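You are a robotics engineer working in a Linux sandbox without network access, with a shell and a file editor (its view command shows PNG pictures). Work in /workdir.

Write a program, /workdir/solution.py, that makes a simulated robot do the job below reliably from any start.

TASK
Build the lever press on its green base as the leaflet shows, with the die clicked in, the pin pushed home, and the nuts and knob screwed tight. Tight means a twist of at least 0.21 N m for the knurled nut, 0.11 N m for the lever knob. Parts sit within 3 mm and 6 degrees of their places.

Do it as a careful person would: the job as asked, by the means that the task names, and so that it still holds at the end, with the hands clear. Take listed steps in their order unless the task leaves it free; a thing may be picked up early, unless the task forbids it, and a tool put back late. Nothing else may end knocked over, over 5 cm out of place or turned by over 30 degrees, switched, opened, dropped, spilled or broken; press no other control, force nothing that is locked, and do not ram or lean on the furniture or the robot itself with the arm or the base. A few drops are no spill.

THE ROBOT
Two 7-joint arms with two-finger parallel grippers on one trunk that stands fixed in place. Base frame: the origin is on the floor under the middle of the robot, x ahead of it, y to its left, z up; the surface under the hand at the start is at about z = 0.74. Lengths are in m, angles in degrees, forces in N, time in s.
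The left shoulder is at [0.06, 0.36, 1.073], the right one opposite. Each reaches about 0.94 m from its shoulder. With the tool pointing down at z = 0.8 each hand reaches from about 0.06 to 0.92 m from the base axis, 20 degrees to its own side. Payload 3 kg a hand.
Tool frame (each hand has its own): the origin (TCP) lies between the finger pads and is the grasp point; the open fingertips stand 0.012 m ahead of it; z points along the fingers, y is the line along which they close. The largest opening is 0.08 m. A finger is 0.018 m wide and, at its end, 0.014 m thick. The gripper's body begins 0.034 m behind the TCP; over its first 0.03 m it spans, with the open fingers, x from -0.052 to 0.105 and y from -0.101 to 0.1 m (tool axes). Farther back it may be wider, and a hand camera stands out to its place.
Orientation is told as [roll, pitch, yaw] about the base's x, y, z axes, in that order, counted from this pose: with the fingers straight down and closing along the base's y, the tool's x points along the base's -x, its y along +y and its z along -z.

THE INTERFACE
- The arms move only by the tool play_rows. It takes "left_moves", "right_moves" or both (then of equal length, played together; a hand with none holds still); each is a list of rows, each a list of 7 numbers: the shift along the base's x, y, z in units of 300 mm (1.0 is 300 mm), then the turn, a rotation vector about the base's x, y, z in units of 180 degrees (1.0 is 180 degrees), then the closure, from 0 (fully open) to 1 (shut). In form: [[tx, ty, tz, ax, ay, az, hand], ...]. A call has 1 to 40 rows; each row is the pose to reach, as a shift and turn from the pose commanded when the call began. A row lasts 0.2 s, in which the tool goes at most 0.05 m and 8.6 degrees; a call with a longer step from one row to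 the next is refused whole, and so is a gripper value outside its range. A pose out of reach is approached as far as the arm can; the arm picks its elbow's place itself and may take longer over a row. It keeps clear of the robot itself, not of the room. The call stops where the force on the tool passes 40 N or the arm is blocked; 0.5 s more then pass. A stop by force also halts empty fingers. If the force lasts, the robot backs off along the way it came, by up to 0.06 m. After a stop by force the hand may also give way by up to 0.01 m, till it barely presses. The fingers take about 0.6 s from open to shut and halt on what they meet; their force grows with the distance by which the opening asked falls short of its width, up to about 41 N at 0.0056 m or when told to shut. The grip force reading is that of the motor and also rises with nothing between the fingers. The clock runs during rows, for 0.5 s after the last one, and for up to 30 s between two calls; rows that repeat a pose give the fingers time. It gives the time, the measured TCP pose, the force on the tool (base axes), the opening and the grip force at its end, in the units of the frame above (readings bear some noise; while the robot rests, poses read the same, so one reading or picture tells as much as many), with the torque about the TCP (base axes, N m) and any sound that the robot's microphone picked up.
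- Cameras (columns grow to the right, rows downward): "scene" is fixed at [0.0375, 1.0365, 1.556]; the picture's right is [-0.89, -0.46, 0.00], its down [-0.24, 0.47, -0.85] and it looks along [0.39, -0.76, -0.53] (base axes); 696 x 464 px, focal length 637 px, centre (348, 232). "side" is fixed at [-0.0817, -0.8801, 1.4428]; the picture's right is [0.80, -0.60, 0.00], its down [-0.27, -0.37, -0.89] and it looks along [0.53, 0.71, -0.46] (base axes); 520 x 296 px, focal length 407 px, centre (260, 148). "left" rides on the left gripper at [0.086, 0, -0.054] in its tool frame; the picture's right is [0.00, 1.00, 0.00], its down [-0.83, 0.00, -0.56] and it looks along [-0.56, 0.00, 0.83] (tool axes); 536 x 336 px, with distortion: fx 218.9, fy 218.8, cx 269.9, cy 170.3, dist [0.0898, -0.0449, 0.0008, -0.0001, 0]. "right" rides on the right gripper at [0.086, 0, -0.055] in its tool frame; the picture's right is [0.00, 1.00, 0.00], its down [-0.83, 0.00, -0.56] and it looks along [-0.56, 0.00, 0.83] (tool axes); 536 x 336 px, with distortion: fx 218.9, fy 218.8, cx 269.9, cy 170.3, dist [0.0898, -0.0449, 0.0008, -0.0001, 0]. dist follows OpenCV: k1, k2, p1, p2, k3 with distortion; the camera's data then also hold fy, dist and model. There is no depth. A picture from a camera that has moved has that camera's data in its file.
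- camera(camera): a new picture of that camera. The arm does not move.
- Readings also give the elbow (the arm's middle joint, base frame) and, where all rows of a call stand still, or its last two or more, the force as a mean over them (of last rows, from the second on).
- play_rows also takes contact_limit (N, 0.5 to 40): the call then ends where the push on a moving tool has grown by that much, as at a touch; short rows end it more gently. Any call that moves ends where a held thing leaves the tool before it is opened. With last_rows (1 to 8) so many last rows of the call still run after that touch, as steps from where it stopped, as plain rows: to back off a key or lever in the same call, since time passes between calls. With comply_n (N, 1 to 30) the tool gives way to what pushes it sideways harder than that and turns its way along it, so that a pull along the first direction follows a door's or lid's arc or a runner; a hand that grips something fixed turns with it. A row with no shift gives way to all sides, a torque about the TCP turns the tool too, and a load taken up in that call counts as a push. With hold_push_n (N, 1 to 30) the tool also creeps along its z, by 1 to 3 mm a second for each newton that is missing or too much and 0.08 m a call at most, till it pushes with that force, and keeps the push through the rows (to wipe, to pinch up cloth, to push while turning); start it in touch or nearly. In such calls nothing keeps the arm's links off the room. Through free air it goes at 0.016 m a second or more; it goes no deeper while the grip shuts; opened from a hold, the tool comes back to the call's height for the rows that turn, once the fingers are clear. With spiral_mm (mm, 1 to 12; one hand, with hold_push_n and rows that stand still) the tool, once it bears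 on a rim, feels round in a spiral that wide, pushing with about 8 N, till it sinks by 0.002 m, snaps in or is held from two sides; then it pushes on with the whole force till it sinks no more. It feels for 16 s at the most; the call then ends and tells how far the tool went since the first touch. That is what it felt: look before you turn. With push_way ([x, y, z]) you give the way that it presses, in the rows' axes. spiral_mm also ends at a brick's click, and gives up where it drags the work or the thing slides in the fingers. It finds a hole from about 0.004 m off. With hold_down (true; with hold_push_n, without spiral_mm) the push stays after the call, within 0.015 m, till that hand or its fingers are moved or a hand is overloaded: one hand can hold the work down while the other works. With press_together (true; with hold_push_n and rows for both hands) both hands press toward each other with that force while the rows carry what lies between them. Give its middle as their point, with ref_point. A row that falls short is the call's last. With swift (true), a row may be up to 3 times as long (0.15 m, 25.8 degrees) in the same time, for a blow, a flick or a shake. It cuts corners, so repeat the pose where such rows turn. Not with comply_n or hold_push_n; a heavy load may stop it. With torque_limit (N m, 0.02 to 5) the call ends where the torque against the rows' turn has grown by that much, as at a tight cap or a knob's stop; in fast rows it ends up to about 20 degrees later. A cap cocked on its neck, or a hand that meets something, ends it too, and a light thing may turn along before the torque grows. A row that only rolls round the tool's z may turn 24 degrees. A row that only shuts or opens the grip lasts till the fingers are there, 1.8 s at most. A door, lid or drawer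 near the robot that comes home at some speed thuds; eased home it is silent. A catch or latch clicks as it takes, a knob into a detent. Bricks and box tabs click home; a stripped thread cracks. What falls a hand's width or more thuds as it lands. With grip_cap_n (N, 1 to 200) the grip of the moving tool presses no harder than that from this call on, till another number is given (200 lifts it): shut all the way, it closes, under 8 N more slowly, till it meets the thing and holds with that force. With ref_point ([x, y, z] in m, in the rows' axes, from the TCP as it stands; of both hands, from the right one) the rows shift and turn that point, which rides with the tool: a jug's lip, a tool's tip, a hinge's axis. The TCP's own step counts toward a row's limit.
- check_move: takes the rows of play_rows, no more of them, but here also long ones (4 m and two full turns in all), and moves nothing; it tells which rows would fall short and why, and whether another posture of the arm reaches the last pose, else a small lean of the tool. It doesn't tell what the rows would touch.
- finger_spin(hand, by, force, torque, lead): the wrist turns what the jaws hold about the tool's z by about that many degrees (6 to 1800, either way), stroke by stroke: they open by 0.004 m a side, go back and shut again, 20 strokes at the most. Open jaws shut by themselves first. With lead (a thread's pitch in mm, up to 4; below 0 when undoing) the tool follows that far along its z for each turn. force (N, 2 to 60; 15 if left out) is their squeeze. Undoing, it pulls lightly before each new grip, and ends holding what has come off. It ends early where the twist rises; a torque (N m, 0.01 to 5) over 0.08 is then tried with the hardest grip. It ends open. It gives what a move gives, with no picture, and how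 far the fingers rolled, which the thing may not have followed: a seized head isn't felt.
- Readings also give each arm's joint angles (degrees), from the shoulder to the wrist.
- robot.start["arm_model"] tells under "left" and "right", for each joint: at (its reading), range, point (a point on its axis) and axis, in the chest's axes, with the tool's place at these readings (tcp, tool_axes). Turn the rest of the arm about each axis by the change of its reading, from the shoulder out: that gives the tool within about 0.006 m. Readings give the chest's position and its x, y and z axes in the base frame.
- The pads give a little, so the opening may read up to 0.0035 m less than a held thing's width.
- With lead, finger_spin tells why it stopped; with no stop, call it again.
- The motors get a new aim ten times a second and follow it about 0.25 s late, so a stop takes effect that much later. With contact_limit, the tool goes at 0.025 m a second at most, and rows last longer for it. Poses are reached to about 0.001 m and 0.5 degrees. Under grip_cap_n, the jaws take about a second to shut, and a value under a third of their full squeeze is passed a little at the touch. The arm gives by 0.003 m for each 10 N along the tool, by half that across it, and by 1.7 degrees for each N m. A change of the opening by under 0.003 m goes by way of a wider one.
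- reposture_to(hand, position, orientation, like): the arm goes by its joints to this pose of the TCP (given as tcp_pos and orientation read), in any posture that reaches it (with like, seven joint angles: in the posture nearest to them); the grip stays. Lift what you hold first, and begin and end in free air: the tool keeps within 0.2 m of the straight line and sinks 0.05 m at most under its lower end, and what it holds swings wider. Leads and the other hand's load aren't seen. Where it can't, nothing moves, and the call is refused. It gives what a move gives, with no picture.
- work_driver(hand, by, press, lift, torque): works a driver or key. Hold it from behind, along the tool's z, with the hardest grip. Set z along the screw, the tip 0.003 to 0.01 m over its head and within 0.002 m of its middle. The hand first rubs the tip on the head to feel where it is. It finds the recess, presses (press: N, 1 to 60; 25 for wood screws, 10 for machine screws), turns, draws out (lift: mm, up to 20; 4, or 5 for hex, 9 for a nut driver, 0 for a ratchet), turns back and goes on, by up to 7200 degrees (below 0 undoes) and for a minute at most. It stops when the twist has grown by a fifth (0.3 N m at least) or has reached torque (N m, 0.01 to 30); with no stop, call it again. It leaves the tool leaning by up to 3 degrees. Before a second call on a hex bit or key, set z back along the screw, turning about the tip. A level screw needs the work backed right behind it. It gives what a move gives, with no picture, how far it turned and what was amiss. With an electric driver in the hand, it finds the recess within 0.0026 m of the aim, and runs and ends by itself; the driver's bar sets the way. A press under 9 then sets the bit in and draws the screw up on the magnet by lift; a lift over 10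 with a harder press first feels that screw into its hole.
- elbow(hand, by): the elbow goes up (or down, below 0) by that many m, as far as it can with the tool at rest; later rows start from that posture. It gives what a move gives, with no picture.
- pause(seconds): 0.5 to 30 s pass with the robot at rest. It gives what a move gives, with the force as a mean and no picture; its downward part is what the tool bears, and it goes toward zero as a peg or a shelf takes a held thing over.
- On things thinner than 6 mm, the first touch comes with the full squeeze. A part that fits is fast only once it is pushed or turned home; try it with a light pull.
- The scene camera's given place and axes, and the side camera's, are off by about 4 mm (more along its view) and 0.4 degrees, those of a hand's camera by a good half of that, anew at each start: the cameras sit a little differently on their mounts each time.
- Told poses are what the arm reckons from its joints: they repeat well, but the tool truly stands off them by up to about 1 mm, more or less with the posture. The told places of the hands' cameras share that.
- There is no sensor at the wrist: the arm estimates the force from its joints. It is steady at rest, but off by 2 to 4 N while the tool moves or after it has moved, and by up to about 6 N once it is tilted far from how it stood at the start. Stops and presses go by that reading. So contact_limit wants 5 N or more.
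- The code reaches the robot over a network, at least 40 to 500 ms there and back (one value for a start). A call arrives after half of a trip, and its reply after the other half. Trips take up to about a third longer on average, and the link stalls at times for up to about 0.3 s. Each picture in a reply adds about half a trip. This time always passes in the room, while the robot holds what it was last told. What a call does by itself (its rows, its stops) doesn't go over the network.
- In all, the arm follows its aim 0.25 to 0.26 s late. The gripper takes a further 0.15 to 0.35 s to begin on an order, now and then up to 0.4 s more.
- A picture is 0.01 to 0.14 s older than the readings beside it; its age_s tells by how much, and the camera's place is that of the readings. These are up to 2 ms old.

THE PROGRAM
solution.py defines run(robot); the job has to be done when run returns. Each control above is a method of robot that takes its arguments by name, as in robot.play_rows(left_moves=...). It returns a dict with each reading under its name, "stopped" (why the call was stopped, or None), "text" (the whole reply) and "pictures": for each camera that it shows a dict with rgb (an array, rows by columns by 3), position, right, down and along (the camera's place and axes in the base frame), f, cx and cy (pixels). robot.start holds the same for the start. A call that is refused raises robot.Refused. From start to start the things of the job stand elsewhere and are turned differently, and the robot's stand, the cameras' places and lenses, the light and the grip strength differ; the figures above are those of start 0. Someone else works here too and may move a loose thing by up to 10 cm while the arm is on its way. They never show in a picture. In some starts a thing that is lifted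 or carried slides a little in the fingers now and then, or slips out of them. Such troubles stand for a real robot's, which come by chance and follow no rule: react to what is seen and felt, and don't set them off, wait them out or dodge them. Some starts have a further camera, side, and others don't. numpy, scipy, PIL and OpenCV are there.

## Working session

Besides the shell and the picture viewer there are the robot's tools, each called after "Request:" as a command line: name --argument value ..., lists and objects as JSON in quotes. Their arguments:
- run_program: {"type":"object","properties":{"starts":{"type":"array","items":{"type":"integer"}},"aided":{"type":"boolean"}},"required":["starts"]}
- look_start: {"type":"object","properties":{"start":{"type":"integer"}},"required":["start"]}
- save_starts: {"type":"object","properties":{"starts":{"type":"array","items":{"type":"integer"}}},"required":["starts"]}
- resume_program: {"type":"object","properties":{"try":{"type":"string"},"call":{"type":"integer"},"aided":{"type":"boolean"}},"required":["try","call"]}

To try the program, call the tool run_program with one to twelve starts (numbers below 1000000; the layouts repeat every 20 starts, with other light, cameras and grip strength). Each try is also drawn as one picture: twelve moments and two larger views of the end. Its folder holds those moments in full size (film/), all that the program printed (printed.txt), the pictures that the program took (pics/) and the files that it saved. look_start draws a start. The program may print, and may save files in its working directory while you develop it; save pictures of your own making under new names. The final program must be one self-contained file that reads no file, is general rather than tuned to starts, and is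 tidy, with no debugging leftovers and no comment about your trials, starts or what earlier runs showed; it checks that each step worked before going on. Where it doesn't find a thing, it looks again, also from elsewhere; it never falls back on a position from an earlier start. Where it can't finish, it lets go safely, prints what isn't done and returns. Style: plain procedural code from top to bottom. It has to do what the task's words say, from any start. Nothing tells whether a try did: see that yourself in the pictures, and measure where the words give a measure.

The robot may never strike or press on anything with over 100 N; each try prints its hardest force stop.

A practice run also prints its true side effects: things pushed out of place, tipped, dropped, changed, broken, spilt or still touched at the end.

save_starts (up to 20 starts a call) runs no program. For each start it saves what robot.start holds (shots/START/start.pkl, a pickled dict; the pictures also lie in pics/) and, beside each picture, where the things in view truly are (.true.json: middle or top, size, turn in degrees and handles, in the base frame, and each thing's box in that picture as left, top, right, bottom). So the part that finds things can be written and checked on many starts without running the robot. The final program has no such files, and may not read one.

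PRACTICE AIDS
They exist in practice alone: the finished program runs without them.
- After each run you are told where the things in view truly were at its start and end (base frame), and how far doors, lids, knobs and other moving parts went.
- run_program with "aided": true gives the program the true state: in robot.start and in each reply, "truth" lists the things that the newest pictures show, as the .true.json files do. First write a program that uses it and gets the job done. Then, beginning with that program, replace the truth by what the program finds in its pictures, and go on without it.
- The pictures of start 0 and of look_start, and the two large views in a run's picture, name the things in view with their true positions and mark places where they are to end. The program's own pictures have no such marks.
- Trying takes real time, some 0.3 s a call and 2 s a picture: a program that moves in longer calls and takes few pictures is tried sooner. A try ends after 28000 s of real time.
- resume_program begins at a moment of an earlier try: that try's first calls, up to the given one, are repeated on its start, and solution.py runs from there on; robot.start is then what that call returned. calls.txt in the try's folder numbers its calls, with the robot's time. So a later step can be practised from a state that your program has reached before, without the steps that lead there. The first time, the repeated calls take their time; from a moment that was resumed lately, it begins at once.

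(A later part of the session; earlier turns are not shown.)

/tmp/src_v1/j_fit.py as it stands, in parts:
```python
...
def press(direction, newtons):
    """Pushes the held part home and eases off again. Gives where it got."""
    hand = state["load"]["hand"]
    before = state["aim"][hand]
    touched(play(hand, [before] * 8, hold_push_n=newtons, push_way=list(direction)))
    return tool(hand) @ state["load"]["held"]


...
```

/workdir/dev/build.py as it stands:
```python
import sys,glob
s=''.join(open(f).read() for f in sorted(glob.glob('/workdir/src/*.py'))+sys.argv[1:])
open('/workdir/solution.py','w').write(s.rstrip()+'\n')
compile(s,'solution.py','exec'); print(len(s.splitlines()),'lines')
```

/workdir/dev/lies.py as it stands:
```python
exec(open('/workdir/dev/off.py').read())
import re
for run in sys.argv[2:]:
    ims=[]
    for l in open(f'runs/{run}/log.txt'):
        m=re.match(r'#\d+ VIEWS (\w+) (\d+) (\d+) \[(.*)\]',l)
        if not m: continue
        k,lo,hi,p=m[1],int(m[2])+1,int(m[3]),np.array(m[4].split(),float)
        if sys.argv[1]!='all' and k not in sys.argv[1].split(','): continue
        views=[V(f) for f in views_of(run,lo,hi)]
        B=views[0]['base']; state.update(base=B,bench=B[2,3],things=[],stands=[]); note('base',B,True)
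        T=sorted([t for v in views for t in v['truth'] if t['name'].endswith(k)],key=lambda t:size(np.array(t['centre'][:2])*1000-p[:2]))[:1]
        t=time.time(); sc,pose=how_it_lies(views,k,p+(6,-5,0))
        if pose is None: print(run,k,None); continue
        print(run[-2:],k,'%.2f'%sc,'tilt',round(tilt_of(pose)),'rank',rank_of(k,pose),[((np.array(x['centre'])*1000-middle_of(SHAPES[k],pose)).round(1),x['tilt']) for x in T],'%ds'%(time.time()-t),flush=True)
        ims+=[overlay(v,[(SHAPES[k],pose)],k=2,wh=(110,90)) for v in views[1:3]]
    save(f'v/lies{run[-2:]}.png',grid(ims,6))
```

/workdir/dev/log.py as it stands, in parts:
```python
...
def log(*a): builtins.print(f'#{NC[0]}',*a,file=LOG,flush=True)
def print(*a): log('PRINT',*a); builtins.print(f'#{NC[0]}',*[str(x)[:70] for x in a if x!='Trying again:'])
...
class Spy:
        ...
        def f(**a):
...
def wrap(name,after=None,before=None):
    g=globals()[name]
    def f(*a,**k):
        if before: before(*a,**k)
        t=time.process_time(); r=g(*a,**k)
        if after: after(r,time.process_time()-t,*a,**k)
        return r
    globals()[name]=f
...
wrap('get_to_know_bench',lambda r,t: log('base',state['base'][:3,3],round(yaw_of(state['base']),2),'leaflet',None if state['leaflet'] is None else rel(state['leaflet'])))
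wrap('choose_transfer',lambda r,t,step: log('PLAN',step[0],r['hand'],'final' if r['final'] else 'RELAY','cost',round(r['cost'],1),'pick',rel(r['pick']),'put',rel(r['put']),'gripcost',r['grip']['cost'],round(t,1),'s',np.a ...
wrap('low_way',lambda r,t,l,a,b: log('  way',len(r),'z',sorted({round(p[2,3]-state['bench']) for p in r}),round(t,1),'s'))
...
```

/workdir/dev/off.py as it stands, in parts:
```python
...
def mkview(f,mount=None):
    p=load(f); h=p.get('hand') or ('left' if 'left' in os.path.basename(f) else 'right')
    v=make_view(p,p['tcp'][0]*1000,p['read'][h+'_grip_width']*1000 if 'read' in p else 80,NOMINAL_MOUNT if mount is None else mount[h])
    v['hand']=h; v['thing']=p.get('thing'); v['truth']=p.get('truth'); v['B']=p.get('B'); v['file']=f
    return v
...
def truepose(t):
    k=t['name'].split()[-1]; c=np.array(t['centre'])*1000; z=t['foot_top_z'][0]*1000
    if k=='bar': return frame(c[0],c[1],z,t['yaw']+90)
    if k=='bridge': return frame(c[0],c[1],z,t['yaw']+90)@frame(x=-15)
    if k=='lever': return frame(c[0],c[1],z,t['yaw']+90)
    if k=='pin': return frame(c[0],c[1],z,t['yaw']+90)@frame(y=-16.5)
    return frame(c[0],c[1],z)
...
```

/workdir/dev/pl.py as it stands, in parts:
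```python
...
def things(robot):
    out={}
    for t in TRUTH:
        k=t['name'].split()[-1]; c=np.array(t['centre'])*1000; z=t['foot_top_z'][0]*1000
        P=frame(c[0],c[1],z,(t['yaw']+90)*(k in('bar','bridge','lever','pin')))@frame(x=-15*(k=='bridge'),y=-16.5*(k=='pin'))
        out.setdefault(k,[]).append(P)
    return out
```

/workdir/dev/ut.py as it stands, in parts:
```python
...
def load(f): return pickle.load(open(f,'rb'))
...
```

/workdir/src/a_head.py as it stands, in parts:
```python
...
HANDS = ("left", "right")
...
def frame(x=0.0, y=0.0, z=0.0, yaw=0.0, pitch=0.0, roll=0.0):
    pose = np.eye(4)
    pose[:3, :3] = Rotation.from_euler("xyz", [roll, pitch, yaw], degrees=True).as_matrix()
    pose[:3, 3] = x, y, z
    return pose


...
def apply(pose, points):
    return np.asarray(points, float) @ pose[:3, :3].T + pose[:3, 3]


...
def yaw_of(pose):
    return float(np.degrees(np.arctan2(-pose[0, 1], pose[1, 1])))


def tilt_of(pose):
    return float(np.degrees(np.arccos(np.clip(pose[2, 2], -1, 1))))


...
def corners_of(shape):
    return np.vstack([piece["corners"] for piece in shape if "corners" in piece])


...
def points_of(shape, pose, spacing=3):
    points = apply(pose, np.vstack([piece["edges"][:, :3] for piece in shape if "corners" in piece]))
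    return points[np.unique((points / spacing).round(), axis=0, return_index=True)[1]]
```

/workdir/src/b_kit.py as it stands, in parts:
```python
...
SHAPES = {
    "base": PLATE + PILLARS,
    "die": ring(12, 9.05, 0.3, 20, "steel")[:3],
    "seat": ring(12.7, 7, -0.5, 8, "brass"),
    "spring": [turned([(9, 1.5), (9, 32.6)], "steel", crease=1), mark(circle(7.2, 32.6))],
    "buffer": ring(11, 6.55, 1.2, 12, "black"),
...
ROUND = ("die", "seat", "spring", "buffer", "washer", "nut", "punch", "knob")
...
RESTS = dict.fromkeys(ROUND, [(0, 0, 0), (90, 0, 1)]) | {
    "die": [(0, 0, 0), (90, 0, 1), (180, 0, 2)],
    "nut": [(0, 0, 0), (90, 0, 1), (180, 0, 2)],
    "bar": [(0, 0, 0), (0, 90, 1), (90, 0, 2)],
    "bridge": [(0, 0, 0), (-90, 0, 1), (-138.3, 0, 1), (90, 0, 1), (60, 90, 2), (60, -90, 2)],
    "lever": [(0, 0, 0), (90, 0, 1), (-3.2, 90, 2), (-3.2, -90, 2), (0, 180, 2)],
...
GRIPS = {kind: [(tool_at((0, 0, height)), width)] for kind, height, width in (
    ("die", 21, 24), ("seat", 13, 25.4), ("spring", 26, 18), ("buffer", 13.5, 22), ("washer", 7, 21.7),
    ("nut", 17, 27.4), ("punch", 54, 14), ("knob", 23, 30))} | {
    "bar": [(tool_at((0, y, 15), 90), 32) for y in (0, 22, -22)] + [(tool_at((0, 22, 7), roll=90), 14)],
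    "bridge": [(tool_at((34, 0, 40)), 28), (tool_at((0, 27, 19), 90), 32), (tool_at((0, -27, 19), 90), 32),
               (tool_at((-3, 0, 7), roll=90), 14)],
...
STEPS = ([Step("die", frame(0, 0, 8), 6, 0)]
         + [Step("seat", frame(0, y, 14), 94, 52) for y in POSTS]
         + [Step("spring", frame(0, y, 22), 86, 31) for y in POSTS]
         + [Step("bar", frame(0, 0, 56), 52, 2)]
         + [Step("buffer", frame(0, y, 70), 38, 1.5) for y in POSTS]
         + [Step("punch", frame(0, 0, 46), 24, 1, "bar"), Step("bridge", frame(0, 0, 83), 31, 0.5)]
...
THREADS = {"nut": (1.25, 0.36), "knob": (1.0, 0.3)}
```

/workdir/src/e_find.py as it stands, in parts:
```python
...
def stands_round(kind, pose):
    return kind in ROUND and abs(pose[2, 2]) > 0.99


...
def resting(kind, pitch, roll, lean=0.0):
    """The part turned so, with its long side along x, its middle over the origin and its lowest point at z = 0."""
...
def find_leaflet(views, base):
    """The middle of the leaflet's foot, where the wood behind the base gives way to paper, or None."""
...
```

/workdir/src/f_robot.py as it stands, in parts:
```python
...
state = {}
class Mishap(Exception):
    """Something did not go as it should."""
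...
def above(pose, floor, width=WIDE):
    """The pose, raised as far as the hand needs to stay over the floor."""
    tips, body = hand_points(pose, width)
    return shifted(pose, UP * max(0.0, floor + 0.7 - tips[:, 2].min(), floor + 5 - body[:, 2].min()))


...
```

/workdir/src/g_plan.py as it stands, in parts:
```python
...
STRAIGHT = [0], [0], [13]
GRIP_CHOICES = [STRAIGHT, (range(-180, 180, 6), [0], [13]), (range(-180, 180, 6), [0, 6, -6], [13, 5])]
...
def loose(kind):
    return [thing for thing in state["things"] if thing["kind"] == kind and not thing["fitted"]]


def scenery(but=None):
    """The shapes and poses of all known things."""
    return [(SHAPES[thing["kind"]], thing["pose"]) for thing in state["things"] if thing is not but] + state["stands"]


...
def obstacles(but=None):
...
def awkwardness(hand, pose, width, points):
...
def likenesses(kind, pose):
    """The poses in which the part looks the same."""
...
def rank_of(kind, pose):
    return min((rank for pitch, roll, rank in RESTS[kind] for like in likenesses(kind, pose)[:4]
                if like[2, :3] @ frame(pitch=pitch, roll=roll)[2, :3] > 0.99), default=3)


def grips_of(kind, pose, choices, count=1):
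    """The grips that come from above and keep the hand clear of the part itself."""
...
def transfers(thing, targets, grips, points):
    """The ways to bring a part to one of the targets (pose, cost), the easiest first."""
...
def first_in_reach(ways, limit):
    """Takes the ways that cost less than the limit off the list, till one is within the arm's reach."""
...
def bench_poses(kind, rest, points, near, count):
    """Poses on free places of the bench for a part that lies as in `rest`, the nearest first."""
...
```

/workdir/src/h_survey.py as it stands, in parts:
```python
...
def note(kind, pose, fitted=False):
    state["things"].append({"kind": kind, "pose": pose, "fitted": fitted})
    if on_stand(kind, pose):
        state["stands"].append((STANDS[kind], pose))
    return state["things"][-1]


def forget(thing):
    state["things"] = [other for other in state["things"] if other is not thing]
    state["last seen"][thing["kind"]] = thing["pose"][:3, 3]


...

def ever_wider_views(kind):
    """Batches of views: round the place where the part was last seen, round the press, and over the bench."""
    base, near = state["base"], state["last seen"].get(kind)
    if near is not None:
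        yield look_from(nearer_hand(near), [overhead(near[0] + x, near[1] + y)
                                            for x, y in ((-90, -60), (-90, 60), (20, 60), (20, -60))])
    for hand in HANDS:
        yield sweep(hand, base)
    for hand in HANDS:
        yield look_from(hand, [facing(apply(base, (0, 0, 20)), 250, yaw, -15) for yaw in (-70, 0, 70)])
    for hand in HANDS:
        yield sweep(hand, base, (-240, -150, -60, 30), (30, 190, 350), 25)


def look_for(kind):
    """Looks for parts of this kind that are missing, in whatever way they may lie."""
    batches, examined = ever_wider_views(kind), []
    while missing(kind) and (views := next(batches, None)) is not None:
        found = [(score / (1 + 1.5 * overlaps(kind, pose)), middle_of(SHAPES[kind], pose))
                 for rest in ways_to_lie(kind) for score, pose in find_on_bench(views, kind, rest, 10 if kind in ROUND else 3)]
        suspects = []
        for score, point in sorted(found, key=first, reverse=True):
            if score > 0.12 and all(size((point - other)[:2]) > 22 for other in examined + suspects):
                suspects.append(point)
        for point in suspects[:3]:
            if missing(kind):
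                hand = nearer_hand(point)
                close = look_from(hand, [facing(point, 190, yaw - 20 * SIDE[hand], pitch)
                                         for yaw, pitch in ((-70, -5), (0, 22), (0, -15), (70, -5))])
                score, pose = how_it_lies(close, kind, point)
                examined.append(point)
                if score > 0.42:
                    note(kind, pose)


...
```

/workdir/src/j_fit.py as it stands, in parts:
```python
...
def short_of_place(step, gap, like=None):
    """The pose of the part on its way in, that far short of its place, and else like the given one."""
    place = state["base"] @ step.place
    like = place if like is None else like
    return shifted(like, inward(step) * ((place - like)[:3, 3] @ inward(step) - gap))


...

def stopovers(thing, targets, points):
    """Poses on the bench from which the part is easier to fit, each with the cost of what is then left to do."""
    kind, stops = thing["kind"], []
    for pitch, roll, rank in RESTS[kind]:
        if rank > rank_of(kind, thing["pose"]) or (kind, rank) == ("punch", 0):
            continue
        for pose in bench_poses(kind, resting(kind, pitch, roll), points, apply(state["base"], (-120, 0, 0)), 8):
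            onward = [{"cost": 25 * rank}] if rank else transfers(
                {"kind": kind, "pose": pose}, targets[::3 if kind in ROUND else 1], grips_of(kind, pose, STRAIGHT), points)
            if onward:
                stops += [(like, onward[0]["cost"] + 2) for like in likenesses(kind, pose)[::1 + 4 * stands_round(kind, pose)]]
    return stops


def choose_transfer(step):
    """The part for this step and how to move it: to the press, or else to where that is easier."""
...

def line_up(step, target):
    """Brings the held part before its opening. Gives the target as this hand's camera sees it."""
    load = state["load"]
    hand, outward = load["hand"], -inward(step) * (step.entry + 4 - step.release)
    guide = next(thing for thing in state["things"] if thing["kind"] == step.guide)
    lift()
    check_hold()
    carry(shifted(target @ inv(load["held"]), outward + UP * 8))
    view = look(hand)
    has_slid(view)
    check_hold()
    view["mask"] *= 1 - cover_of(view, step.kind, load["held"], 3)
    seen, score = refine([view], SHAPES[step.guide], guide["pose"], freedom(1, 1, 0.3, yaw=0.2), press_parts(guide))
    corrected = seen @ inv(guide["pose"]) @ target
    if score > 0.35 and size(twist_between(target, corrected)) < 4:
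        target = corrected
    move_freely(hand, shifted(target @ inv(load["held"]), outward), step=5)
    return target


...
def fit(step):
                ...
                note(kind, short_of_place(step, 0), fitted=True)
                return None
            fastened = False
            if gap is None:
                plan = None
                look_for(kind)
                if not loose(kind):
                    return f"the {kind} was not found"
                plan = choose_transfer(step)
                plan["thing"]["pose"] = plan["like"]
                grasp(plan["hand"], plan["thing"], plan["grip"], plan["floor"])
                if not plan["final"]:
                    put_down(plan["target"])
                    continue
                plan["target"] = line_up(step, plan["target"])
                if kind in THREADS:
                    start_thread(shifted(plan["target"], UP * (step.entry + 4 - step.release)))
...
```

```bash
cd /workdir && cat > dev/plansim.py <<'EOF'
exec(open('/workdir/dev/off.py').read())
import json
BASES={0:(645,90),3:(645,90),6:(645,90),18:(645,90),1:(595,40),2:(495,90),10:(495,90),4:(695,90),12:(695,90),19:(695,90),5:(645,-10),15:(645,-10),7:(495,-60),8:(645,140),9:(695,-10),11:(695,140),13:(595,140),16:(595,140),14:(495,-10),17:(495,40)}
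reachable=lambda *a: True
make_ready=lambda h: None
CAL=pickle.load(open('dev/cal.pkl','rb'))
def setup(n):
    B=frame(*BASES[n],740); state.update({'last seen':{}},base=B,bench=740.,things=[],stands=[],shunned=[],load=None); note('base',B,True)
    old=[f for f in glob.glob('runs/0*_start*/s*_die.pkl') if int(f.split('start')[1].split('/')[0])%20==n]
    if old:
        S=pickle.load(open(old[0],'rb')); state['leaflet']=S['leaflet']; state.update(base=S['base'],bench=S['bench'],things=[])
        for t in S['things']: note(t['kind'],t['pose'],t['fitted'])
    else:
        T={(t['name'],tuple(t['centre'])):t for f in glob.glob(f'shots/{n}/pics/*.true.json') for d in [json.load(open(f))] for t in (d if isinstance(d,list) else d['things'])}
        for t in T.values():
            k=t['name'].split()[-1]
            if k in GRIPS: note(k,truepose(t))
        r=[k for k in CAL if k[0].endswith(f'start{n}')]
        if r: state['leaflet']=find_leaflet([mkview(f,{k[1]:CAL[k][0] for k in r}) for f in glob.glob(r[0][0]+'/sur_*')+glob.glob(r[0][0]+'/base_*')],B)
        else: state['leaflet']=frame(max(np.vstack([points_of(*i) for i in scenery()])[:,0].max()+12,B[0,3]+109),B[1,3],740)
    state["worktop"] = np.vstack([apply(pose, corners_of(shape))[:, :2] for shape, pose in scenery()])
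def rel(p): return np.r_[p[:3,3]-state['base'][:3,3],yaw_of(p),180-tilt_of(p)].round().astype(int)
def simulate(step,verbose=False):
    out=[]
    for k in range(5):
        t=time.time()
        try: p=choose_transfer(step)
        except Mishap as m: out.append('FAIL %s'%(state['last seen'][step.kind]-state['base'][:3,3]).round()); break
        th=p['thing']; lean=round(180-tilt_of(p['pick']))
        out.append('%s%s%.0f%s'%(p['hand'][0],'' if p['final'] else '>',p['cost'],'/%d'%lean if lean else '')+(' %s %s %ds'%(rel(p['pick']),rel(p['put']),time.time()-t) if verbose or p['cost']>14 else ''))
        forget(th)
        if p['final']: break
        note(step.kind,p['target'])
    note(step.kind,short_of_place(step,0),True)
    return step.kind+':'+','.join(out)
if __name__=='__main__':
  for n in map(int,sys.argv[1:]):
    setup(n); t=time.time()
    print(n,*[simulate(s) for s in STEPS if loose(s.kind)],'%ds'%(time.time()-t),flush=True)
EOF
(timeout 570 python dev/plansim.py 0 1 2 3 4 5 6 7 8 9 > /tmp/o1 2>&1 &) ; timeout 570 python dev/plansim.py 19 10 11 12 13 14 15 16 17 18 > /tmp/o2 2>&1; cat /tmp/o1 /tmp/o2 | sed 's/  */ /g'
```

```text
0 die:l6 seat:l3 seat:l4 spring:l5 spring:l4 bar:l1 buffer:l4 buffer:r5 punch:l0 bridge:r2 washer:l6 washer:r6 nut:l1 nut:r1 lever:r3 pin:l13 knob:l0 2s
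1 die:l6 seat:l3 seat:l3 spring:l5 spring:l5 bar:l1 buffer:l4 buffer:r4 punch:l0 bridge:r3 washer:l6 washer:r6 nut:r1 nut:r1 lever:r3 pin:r18/6 [-193 36 16 69 6] [ 35 -26 127 90 12] 16s knob:r0 20s
2 die:l6 seat:l3 seat:l3 spring:l5 spring:r5 bar:l1 buffer:l4 buffer:r5 punch:r1 bridge:l1 washer:l6 washer:r6 nut:l1 nut:l1 lever:r3 pin:l>23/36 [-158 -42 16 -66 36] [-188 -81 16 -60 36] 5s,l13 knob:r0 8s
3 die:l6 seat:l3 seat:l3 spring:l5 spring:l6 bar:l2 buffer:l4 buffer:l4 punch:l0 bridge:l1 washer:l6 washer:r6 nut:l0 nut:r1 lever:l3 pin:l14/6 [-130 -108 14 -115 6] [ 35 -26 127 -90 13] 8s 10s
4 die:l6 seat:l3 seat:l9/6 spring:l5 spring:l5 bar:l1 buffer:l4 buffer:l5 punch:l0 bridge:r>5,l1 washer:l6 washer:r6 nut:l2 nut:r1 lever:r6 pin:l14 [ -90 -152 13 -72 0] [ 35 -26 127 -90 12] 8s 11s
5 die:l6 seat:l3 seat:r3 spring:l5 spring:l5 bar:l2 buffer:l4 buffer:r5 punch:l0 bridge:r3 washer:l6 washer:r6 nut:l1 nut:l5 lever:r>11,r3 pin:r>22/18 [-179 11 15 96 18] [-166 122 15 60 18] 5s,r13 8s
6 die:l6 seat:l3 seat:l4 spring:l5 spring:l5 bar:l1 buffer:l4 buffer:l4 punch:l0 bridge:r3 washer:l6 washer:r6 nut:l1 nut:r2 lever:r5 pin:r>30/36 [-127 -15 16 102 36] [-177 74 16 120 36] 1s,l13 3s
7 die:l6 seat:l2 seat:r3 spring:l4 spring:r4 bar:l1 buffer:l4 buffer:r4 punch:r0 bridge:r1 washer:l6 washer:r6 nut:r1 nut:r1 lever:r6 pin:r>22/24 [-169 18 16 66 24] [-143 -78 16 30 24] 6s,r13 knob:l1 9s
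19 die:l9 seat:l3 seat:l3 spring:l5 spring:l5 bar:l1 buffer:l4 buffer:l5 punch:l0 bridge:r>6,l3 washer:l6 washer:r6 nut:l2 nut:l>25/8 [ 92 -56 17 147 8] [-114 169 17 -28 6] 5s,l1 lever:r7 pin:l14 [-149 73 13 -99 0] [ 35 -26 127 -90 12] 8s knob:r0 15s
10 die:l6 seat:l3 seat:r6 spring:l5 spring:r6 bar:l1 buffer:l5 buffer:r5 punch:l0 bridge:l1 washer:l6 washer:r6 nut:l4 nut:l7 lever:r4 pin:l13 3s
11 die:l6 seat:l3 seat:l7 spring:l5 spring:l5 bar:l1 buffer:l4 buffer:l4 punch:l0 bridge:r>3,l1 washer:l6 washer:l7 nut:l0 nut:l3 lever:l5 pin:l14 knob:l0 3s
12 die:l6 seat:l3 seat:l3 spring:l5 spring:l8/6 bar:l>7,l1 buffer:l4 buffer:l4 punch:l0 bridge:l9/12 washer:l6 washer:r6 nut:l0 nut:l1 lever:r6 pin:r>20/6 [-108 -96 14 88 6] [-188 50 14 120 6] 3s,l14 [-188 50 13 -60 0] [ 35 -26 127 -90 12] 6s knob:r0 15s
13 die:l6 seat:l3 seat:l4 spring:l5 spring:l5 bar:l1 buffer:l4 buffer:l4 punch:l0 bridge:l3 washer:l6 washer:r6 nut:l0 nut:r1 lever:r3 pin:r>31/36 [-122 -11 18 95 36] [-187 64 16 120 36] 2s,l13 5s
14 die:l6 seat:l3 seat:r3 spring:l5 spring:l5 bar:l1 buffer:l4 buffer:r4 punch:l0 bridge:r1 washer:l6 washer:r6 nut:l1 nut:r>12/12,r1 lever:r5 pin:r13 knob:r0 6s
15 die:l6 seat:l3 seat:r3 spring:l5 spring:r5 bar:r1 buffer:l4 buffer:l4 punch:l0 bridge:r2 washer:r6 washer:r6 nut:r1 nut:r1 lever:r5 pin:r>24/30 [-165 -62 16 129 30] [-177 -176 16 0 30] 6s,r13 9s
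16 die:l6 seat:l3 seat:l3 spring:l5 spring:l5 bar:l>11/12,l1 buffer:l4 buffer:l4 punch:l0 bridge:l2 washer:l6 washer:r6 nut:l1 nut:l1 lever:r5 pin:l19 [-121 -94 13 -56 0] [ 35 -26 127 -90 12] 4s knob:l0 9s
17 die:l6 seat:l3 seat:l4 spring:l5 spring:r5 bar:r1 buffer:l4 buffer:l5 punch:l0 bridge:l2 washer:l6 washer:l7 nut:l1 nut:FAIL [88. 8. 0.] lever:r3 pin:r13 13s
18 die:l6 seat:l3 seat:l3 spring:l5 spring:r5 bar:l3 buffer:l4 buffer:l4 punch:l0 bridge:l1 washer:l6 washer:r6 nut:l1 nut:r>9/12,r1 lever:r5 pin:l14/6 knob:r0 5s
```

```bash
cd /workdir && cat > /tmp/t3.py <<'EOF'
__name__='x'
exec(open('/workdir/dev/plansim.py').read())
def pick_cost(thing,points,choices):
    k=thing['kind']
    return min([awkwardness(h,above(l@g['pose'],state['bench'],g['open']),g['open'],points)+g['cost'] for h in HANDS for g in grips_of(k,thing['pose'],choices,4) for l in likenesses(k,thing['pose'])])
for n in map(int,sys.argv[1:]):
    setup(n); hist={id(t):(t['kind'],rel(t['pose'])[:2],[]) for t in state['things'][1:]}
    for s in STEPS:
        if not loose(s.kind): continue
        for t in state['things']:
            if not t['fitted'] and id(t) in hist:
                P=obstacles(t); c=pick_cost(t,P,STRAIGHT)
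                hist[id(t)][2].append('%.0f'%c if c<4 else '%.0f/%.0f'%(c,pick_cost(t,P,GRIP_CHOICES[1])))
        keep=list(state['things']); globals().setdefault('K',[]).append(keep)
        simulate(s)
    for k,p,h in hist.values():
        if '/' in h[-1]: print(n,'leaf',rel(state['leaflet'])[[0,3]],k,p,*h)
EOF
(timeout 570 python /tmp/t3.py 0 1 2 3 4 5 6 7 8 9 > /tmp/o1 2>&1 &) ; timeout 570 python /tmp/t3.py 19 10 11 12 13 14 15 16 17 18 > /tmp/o2 2>&1; sleep 10; cat /tmp/o1 /tmp/o2 | sed 's/  */ /g; s/inf/X/g'
```

```text
1 leaf [199 -4] pin [-193 38] 0 0 0 0 0 0 0 0 0 0 0 0 0 0 0 9/4
2 leaf [211 6] pin [-159 -41] 1 1 1 1 1 1 1 1 1 0 0 0 0 0 0 X/4
4 leaf [179 -2] seat [116 2] X/5 X/5 X/5
5 leaf [175 5] lever [ 108 -174] 6/6 6/6 6/6 6/6 6/6 6/6 6/6 6/6 6/6 6/6 6/6 6/6 6/6 6/6 6/6
5 leaf [175 5] pin [-179 13] 0 0 0 0 0 0 0 0 0 0 0 0 0 0 0 X/3
5 leaf [175 5] nut [116 53] 2 2 2 2 2 2 4 4 4 4 4/4 4/4 4/4 4/4
6 leaf [156 0] pin [-128 -13] X/5 X/5 X/5 X/5 X/5 X/5 X/5 X/5 X/5 4 6/4 6/4 6/4 6/4 6/4 X/5
7 leaf [201 6] pin [-168 20] 0 0 0 0 0 0 0 0 0 0 0 0 0 0 0 X/3
8 leaf [146 0] buffer [88 50] 2 2 2 2 2 2 11/7 10/7
8 leaf [146 0] pin [-109 -15] 1 1 1 1 2 2 X/X X/X X/X X/X X/X X/X X/X X/X X/X X/X
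9 leaf [109 0] pin [-146 5] 0 0 0 0 0 0 0 0 0 0 0 0 0 0 0 X/5
19 leaf [155 -2] nut [ 92 -56] X/3 X/3 X/3 X/3 X/3 X/3 X/8 X/8 X/8 X/8 X/9 X/9 X/9 X/9
10 leaf [175 0] nut [-92 24] 2 2 2 2 2 2 5/5 5/5 5/5 5/4 6/4 6/4 6/4 7/4
11 leaf [189 6] seat [ 12 107] 4/4 4/4 4/4
12 leaf [195 -2] pin [-108 -94] 0 0 0 0 0 0 1 1 2 2 6/2 6/2 6/2 6/2 6/2 6/2
12 leaf [195 -2] spring [120 46] X/2 X/2 X/2 X/2 X/2
13 leaf [197 0] pin [-122 -9] X/5 X/5 X/5 X/5 X/5 X/5 X/6 X/6 X/6 6/6 10/10 10/10 10/10 10/10 10/10 X/10
14 leaf [183 0] nut [ 86 -31] 0 0 0 0 0 0 2 2 2 2 X/6 X/6 X/6 X/6
15 leaf [187 4] pin [-167 -61] 0 0 0 0 0 0 0 0 0 0 0 0 0 0 0 X/4
16 leaf [187 0] bar [-90 282] X/4 X/4 X/4 X/4 X/4 X/4
16 leaf [187 0] pin [-123 -92] 0 0 0 0 0 0 3 3 3 3 6/4 6/4 6/4 6/4 6/4 6/6
17 leaf [145 0] nut [88 8] 0 0 0 0 0 0 X/18 X/18 X/18 X/20 X/X X/X X/X X/X
18 leaf [207 -2] nut [140 -83] X/4 X/4 X/4 X/4 X/4 X/4 X/4 X/4 X/4 X/4 X/4 X/4 X/4 X/4
```

```bash
cd /workdir && python - <<'EOF'
p='/workdir/src/j_fit.py'; s=open(p).read()
a=s.index("def stopovers"); b=s.index("def line_up")
s=s[:a]+'''def with_parts(points, steps):
    return np.vstack([points] + [points_of(SHAPES[step.kind], short_of_place(step, 0)) for step in steps])


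def next_use(kind):
    """The steps before the next one for this kind of part, and the poses in which it may be let go then."""
    fitted = sum(thing["fitted"] for thing in state["things"] if thing["kind"] == kind)
    index = [step.kind for step in STEPS].index(kind) + fitted
    return STEPS[:index], [(like, 0.0) for like in likenesses(kind, short_of_place(STEPS[index], STEPS[index].release))]


def stopovers(thing):
    """Poses on the bench from which the part is easier to fit, each with the cost of what is then left to do."""
    kind, stops = thing["kind"], []
    earlier, targets = next_use(kind)
    points, targets = with_parts(obstacles(thing), earlier), targets[::3 if kind in ROUND else 1]
    for pitch, roll, rank in RESTS[kind]:
        if rank > rank_of(kind, thing["pose"]) or (kind, rank) == ("punch", 0):
            continue
        for pose in bench_poses(kind, resting(kind, pitch, roll), points, apply(state["base"], (-120, 0, 0)), 10):
            onward = [] if rank else transfers({"kind": kind, "pose": pose}, targets, grips_of(kind, pose, STRAIGHT), points)
            if rank or onward:
                cost = 25 * rank or onward[0]["cost"] + 2
                stops += [(like, cost) for like in likenesses(kind, pose)[::5 if stands_round(kind, pose) else 1]]
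    return stops


def choose_transfer(things, to_press):
    """Which of these like parts to move and how: to the press if that is asked and can be done, else to a stopover."""
    kind, ways, stops = things[0]["kind"], [], {}
    for choices, final in itertools.product(GRIP_CHOICES, (True, False)):
        if final and (not to_press or (kind in THREADS and choices is not STRAIGHT)):
            continue
        for k, thing in enumerate(things):
            if not final and k not in stops:
                stops[k] = stopovers(thing)
            targets, count = (next_use(kind)[1], 1) if final else (stops[k], 4)
            ways += [dict(item, final=final)
                     for item in transfers(thing, targets, grips_of(kind, thing["pose"], choices, count), obstacles(thing))]
        plan = first_in_reach(ways, 20 if kind == "pin" else 12)
        if plan:
            return plan
    return first_in_reach(ways, np.inf)


def effort(thing, points):
    """How hard it is to get at a loose part."""
    kind, least = thing["kind"], np.inf
    for choices, extra in zip(GRIP_CHOICES, (0, 5)):
        if least > extra:
            for hand, grip, like in itertools.product(HANDS, grips_of(kind, thing["pose"], choices, 4),
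                                                      likenesses(kind, thing["pose"])):
                pick = above(like @ grip["pose"], state["bench"], grip["open"])
                least = min(least, awkwardness(hand, pick, grip["open"], points) + grip["cost"] + extra)
    return least


def next_transfer(step):
    """The next part to move for this step: first those that would be hard to get at after it."""
    for thing in state["things"]:
        if not thing["fitted"] and thing["kind"] != step.kind:
            points = obstacles(thing)
            later = effort(thing, with_parts(points, [step]))
            if later > 7 and later > effort(thing, points) + 4 and (plan := choose_transfer([thing], False)):
                return plan
    plan = choose_transfer(loose(step.kind), True)
    if not plan:
        forget(loose(step.kind)[0])
        raise Mishap(f"no hand can get at the {step.kind}")
    return plan


'''+s[b:]
s=s.replace('''                look_for(kind)
''','''                for sought in {kind, *state["last seen"]}:
                    look_for(sought)
''').replace("plan = choose_transfer(step)","plan = next_transfer(step)")
open(p,'w').write(s)
p='/workdir/src/h_survey.py'; s=open(p).read()
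s=s.replace('''def ever_wider_views(kind):
    """Batches of views: round the place where the part was last seen, round the press, and over the bench."""
    base, near = state["base"], state["last seen"].get(kind)
''','''def ever_wider_views(near):
    """Batches of views: round a place, if one is given, then over the bench and round the press."""
    base = state["base"]
''').replace("ever_wider_views(kind), []",'ever_wider_views(state["last seen"].pop(kind, None)), []')
open(p,'w').write(s)
p='/workdir/dev/log.py'; s=open(p).read()
s=s.replace("wrap('choose_transfer'","wrap('next_transfer'").replace("log('PLAN',step[0],","log('PLAN',r['thing']['kind'],")
open(p,'w').write(s)
p='/workdir/dev/plansim.py'; s=open(p).read()
s=s.replace("choose_transfer(step)","next_transfer(step)").replace("note(step.kind,p['target'])","note(th['kind'],p['target'])").replace("'' if p['final'] else '>'","'' if p['final'] else '>'+th['kind']").replace("p['cost']>14","p['cost']>(21 if th['kind']=='pin' else 13)")
open(p,'w').write(s)
EOF
(timeout 570 python dev/plansim.py 0 1 2 3 4 5 6 7 8 9 > /tmp/o1 2>&1 &) ; timeout 570 python dev/plansim.py 19 10 11 12 13 14 15 16 17 18 > /tmp/o2 2>&1; sleep 20; cat /tmp/o1 /tmp/o2 | sed -E 's/  */ /g; s/ [a-z]+:[lr][0-9] / /g; s/ [a-z]+:[lr][0-9] / /g'
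```

```text
0 spring:l5 buffer:r5 washer:r6 pin:l13 9s
1 spring:l5 buffer:r4 washer:r6 lever:r>pin15,r3 pin:r13 11s
2 spring:l5 buffer:r5 washer:r6 lever:l>pin15,r3 pin:l13 11s
3 spring:l5 buffer:l4 washer:r6 pin:r15 7s
4 seat:l9/6 buffer:l4 bridge:r>bridge5,l1 nut:r1 pin:l14 10s
5 spring:l5 buffer:r5 washer:r6 lever:r>pin15,r>lever11,r3 pin:r13 10s
6 spring:l5 buffer:l4 washer:r6 lever:l>pin21,r5 pin:l13 15s
7 spring:l4 buffer:r4 washer:r6 lever:r>pin15,r6 pin:r13 11s
8 spring:l5 bar:l>buffer8,l>pin17,l1 bridge:l1 nut:r1 pin:l13 10s
9 spring:l5 buffer:l5 washer:r6 lever:r>pin17,r5 pin:r14 10s
19 spring:l5 bar:l>nut7/6,l1 bridge:r>bridge4,l1 nut:r1 pin:l14 19s
10 spring:l5 buffer:r5 washer:r6 pin:l13 20s
11 spring:l5 buffer:l4 bridge:r>bridge3,l1 nut:l3 pin:l14 10s
12 spring:l5 spring:l8/6 bar:l>bar7,l1 bridge:r>bridge7,l>pin20,l1 nut:l1 pin:l14 16s
13 spring:l5 buffer:l4 bridge:l>pin21 [-122 -11 13 -89 0] [-180 191 13 -30 0] 5s,l3 nut:r1 pin:l13 14s
14 spring:l5 buffer:r4 bridge:l>nut5,r1 nut:l1 pin:r13 13s
15 spring:l5 buffer:l4 washer:r6 lever:l>pin16,r5 pin:r13 8s
16 spring:l5 bar:l>bar11/12,l1 bridge:l2 nut:l1 pin:l19 14s
17 spring:l5 bar:l>nut3,r1 bridge:l2 nut:l1 pin:r13 12s
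18 spring:l5 buffer:l4 washer:r6 nut:r>nut9/12,r1 pin:l14 28s
```

```bash
cd /workdir && python dev/build.py dev/log.py
```

```text
1648 lines
```

Request:
run_program --starts '[28,22]' --aided true

```text
start 28: the program ran to its end; ended at 1290 s after 685 calls; force stops 0; side effects: none; picture: runs/020_start28/film.png
truly, at the start (base frame, m): spring seat middle [0.521, 0.076, 0.744], turned 67.0 degrees; return spring middle [0.423, 0.159, 0.757], turned -88.0 degrees; rubber buffer middle [0.723, 0.236, 0.746], turned 72.0 degrees; thick washer middle [0.498, 0.021, 0.76], turned -111.0 degrees; spring seat middle [0.53, 0.468, 0.744], turned 95.0 degrees; return spring middle [0.442, 0.45, 0.757], turned 88.0 degrees; rubber buffer middle [0.733, 0.19, 0.746], turned -120.0 degrees; thick washer middle [0.48, -0.025, 0.76], turned -111.0 degrees; slide bar middle [0.571, 0.372, 0.747], turned -25.0 degrees; punch middle [0.519, 0.247, 0.78], turned -120.0 degrees; press bridge middle [0.6, -0.073, 0.765], turned -121.0 degrees; press lever middle [0.698, -0.197, 0.75], turned -92.0 degrees; pivot pin middle [0.532, 0.141, 0.747], turned -75.0 degrees; nest die middle [0.447, 0.245, 0.75], turned 77.0 degrees; knurled nut middle [0.467, -0.302, 0.748], turned -105.0 degrees; knurled nut middle [0.724, -0.07, 0.748], turned 5.0 degrees
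truly, at the end (base frame, m): spring seat middle [0.645, 0.092, 0.758], turned 60.0 degrees; return spring middle [0.645, 0.093, 0.779], turned -85.0 degrees; rubber buffer middle [0.645, 0.188, 0.816], turned 138.0 degrees; thick washer middle [0.644, 0.188, 0.839], turned -94.0 degrees; spring seat middle [0.645, 0.188, 0.758], turned 107.0 degrees; return spring middle [0.645, 0.188, 0.779], turned 69.0 degrees; rubber buffer middle [0.645, 0.092, 0.816], turned 6.0 degrees; thick washer middle [0.644, 0.092, 0.839], turned -87.0 degrees; slide bar middle [0.645, 0.14, 0.803], turned -90.0 degrees; punch middle [0.645, 0.14, 0.82], turned -132.0 degrees; press bridge middle [0.659, 0.14, 0.848], turned -90.0 degrees; press lever middle [0.633, 0.14, 0.864], turned -90.0 degrees; pivot pin middle [0.678, 0.132, 0.861], turned 166.0 degrees; nest die middle [0.645, 0.14, 0.758], turned 58.0 degrees; knurled nut middle [0.645, 0.188, 0.85], turned -150.0 degrees; knurled nut middle [0.645, 0.092, 0.85], turned -4.0 degrees
#202 the bar is not where it was seen
#685 The press is built.

start 22: the program ran to its end; ended at 1212 s after 692 calls; force stops 0; side effects: none; picture: runs/020_start22/film.png
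truly, at the start (base frame, m): spring seat middle [0.387, 0.128, 0.744], turned 113.0 degrees; return spring middle [0.259, 0.302, 0.757], turned -54.0 degrees; rubber buffer middle [0.57, 0.187, 0.746], turned -145.0 degrees; thick washer middle [0.39, -0.039, 0.76], turned -99.0 degrees; spring seat middle [0.388, 0.279, 0.744], turned 150.0 degrees; return spring middle [0.578, 0.373, 0.757], turned -52.0 degrees; rubber buffer middle [0.587, 0.041, 0.746], turned -14.0 degrees; thick washer middle [0.383, -0.088, 0.76], turned -99.0 degrees; slide bar middle [0.506, 0.322, 0.747], turned -76.0 degrees; punch middle [0.307, 0.157, 0.78], turned -76.0 degrees; press bridge middle [0.493, -0.089, 0.765], turned -117.0 degrees; press lever middle [0.553, -0.25, 0.75], turned -90.0 degrees; pivot pin middle [0.33, 0.065, 0.747], turned -66.0 degrees; nest die middle [0.44, 0.417, 0.75], turned 26.0 degrees; knurled nut middle [0.268, -0.063, 0.748], turned 102.0 degrees; knurled nut middle [0.318, -0.199, 0.748], turned 9.0 degrees
truly, at the end (base frame, m): spring seat middle [0.495, 0.138, 0.758], turned 123.0 degrees; return spring middle [0.495, 0.041, 0.779], turned -72.0 degrees; rubber buffer middle [0.495, 0.138, 0.816], turned 161.0 degrees; thick washer middle [0.494, 0.042, 0.839], turned -98.0 degrees; spring seat middle [0.495, 0.042, 0.758], turned 92.0 degrees; return spring middle [0.495, 0.138, 0.779], turned -82.0 degrees; rubber buffer middle [0.494, 0.042, 0.816], turned -134.0 degrees; thick washer middle [0.494, 0.138, 0.839], turned -82.0 degrees; slide bar middle [0.495, 0.09, 0.803], turned -90.0 degrees; punch middle [0.495, 0.09, 0.82], turned -87.0 degrees; press bridge middle [0.51, 0.09, 0.848], turned -90.0 degrees; press lever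 middle [0.484, 0.09, 0.864], turned -91.0 degrees; pivot pin middle [0.529, 0.081, 0.861], turned 166.0 degrees; nest die middle [0.495, 0.09, 0.758], turned -10.0 degrees; knurled nut middle [0.495, 0.138, 0.85], turned 45.0 degrees; knurled nut middle [0.495, 0.042, 0.85], turned -60.0 degrees
#105 the seat is not where it was seen
#692 The press is built.
```

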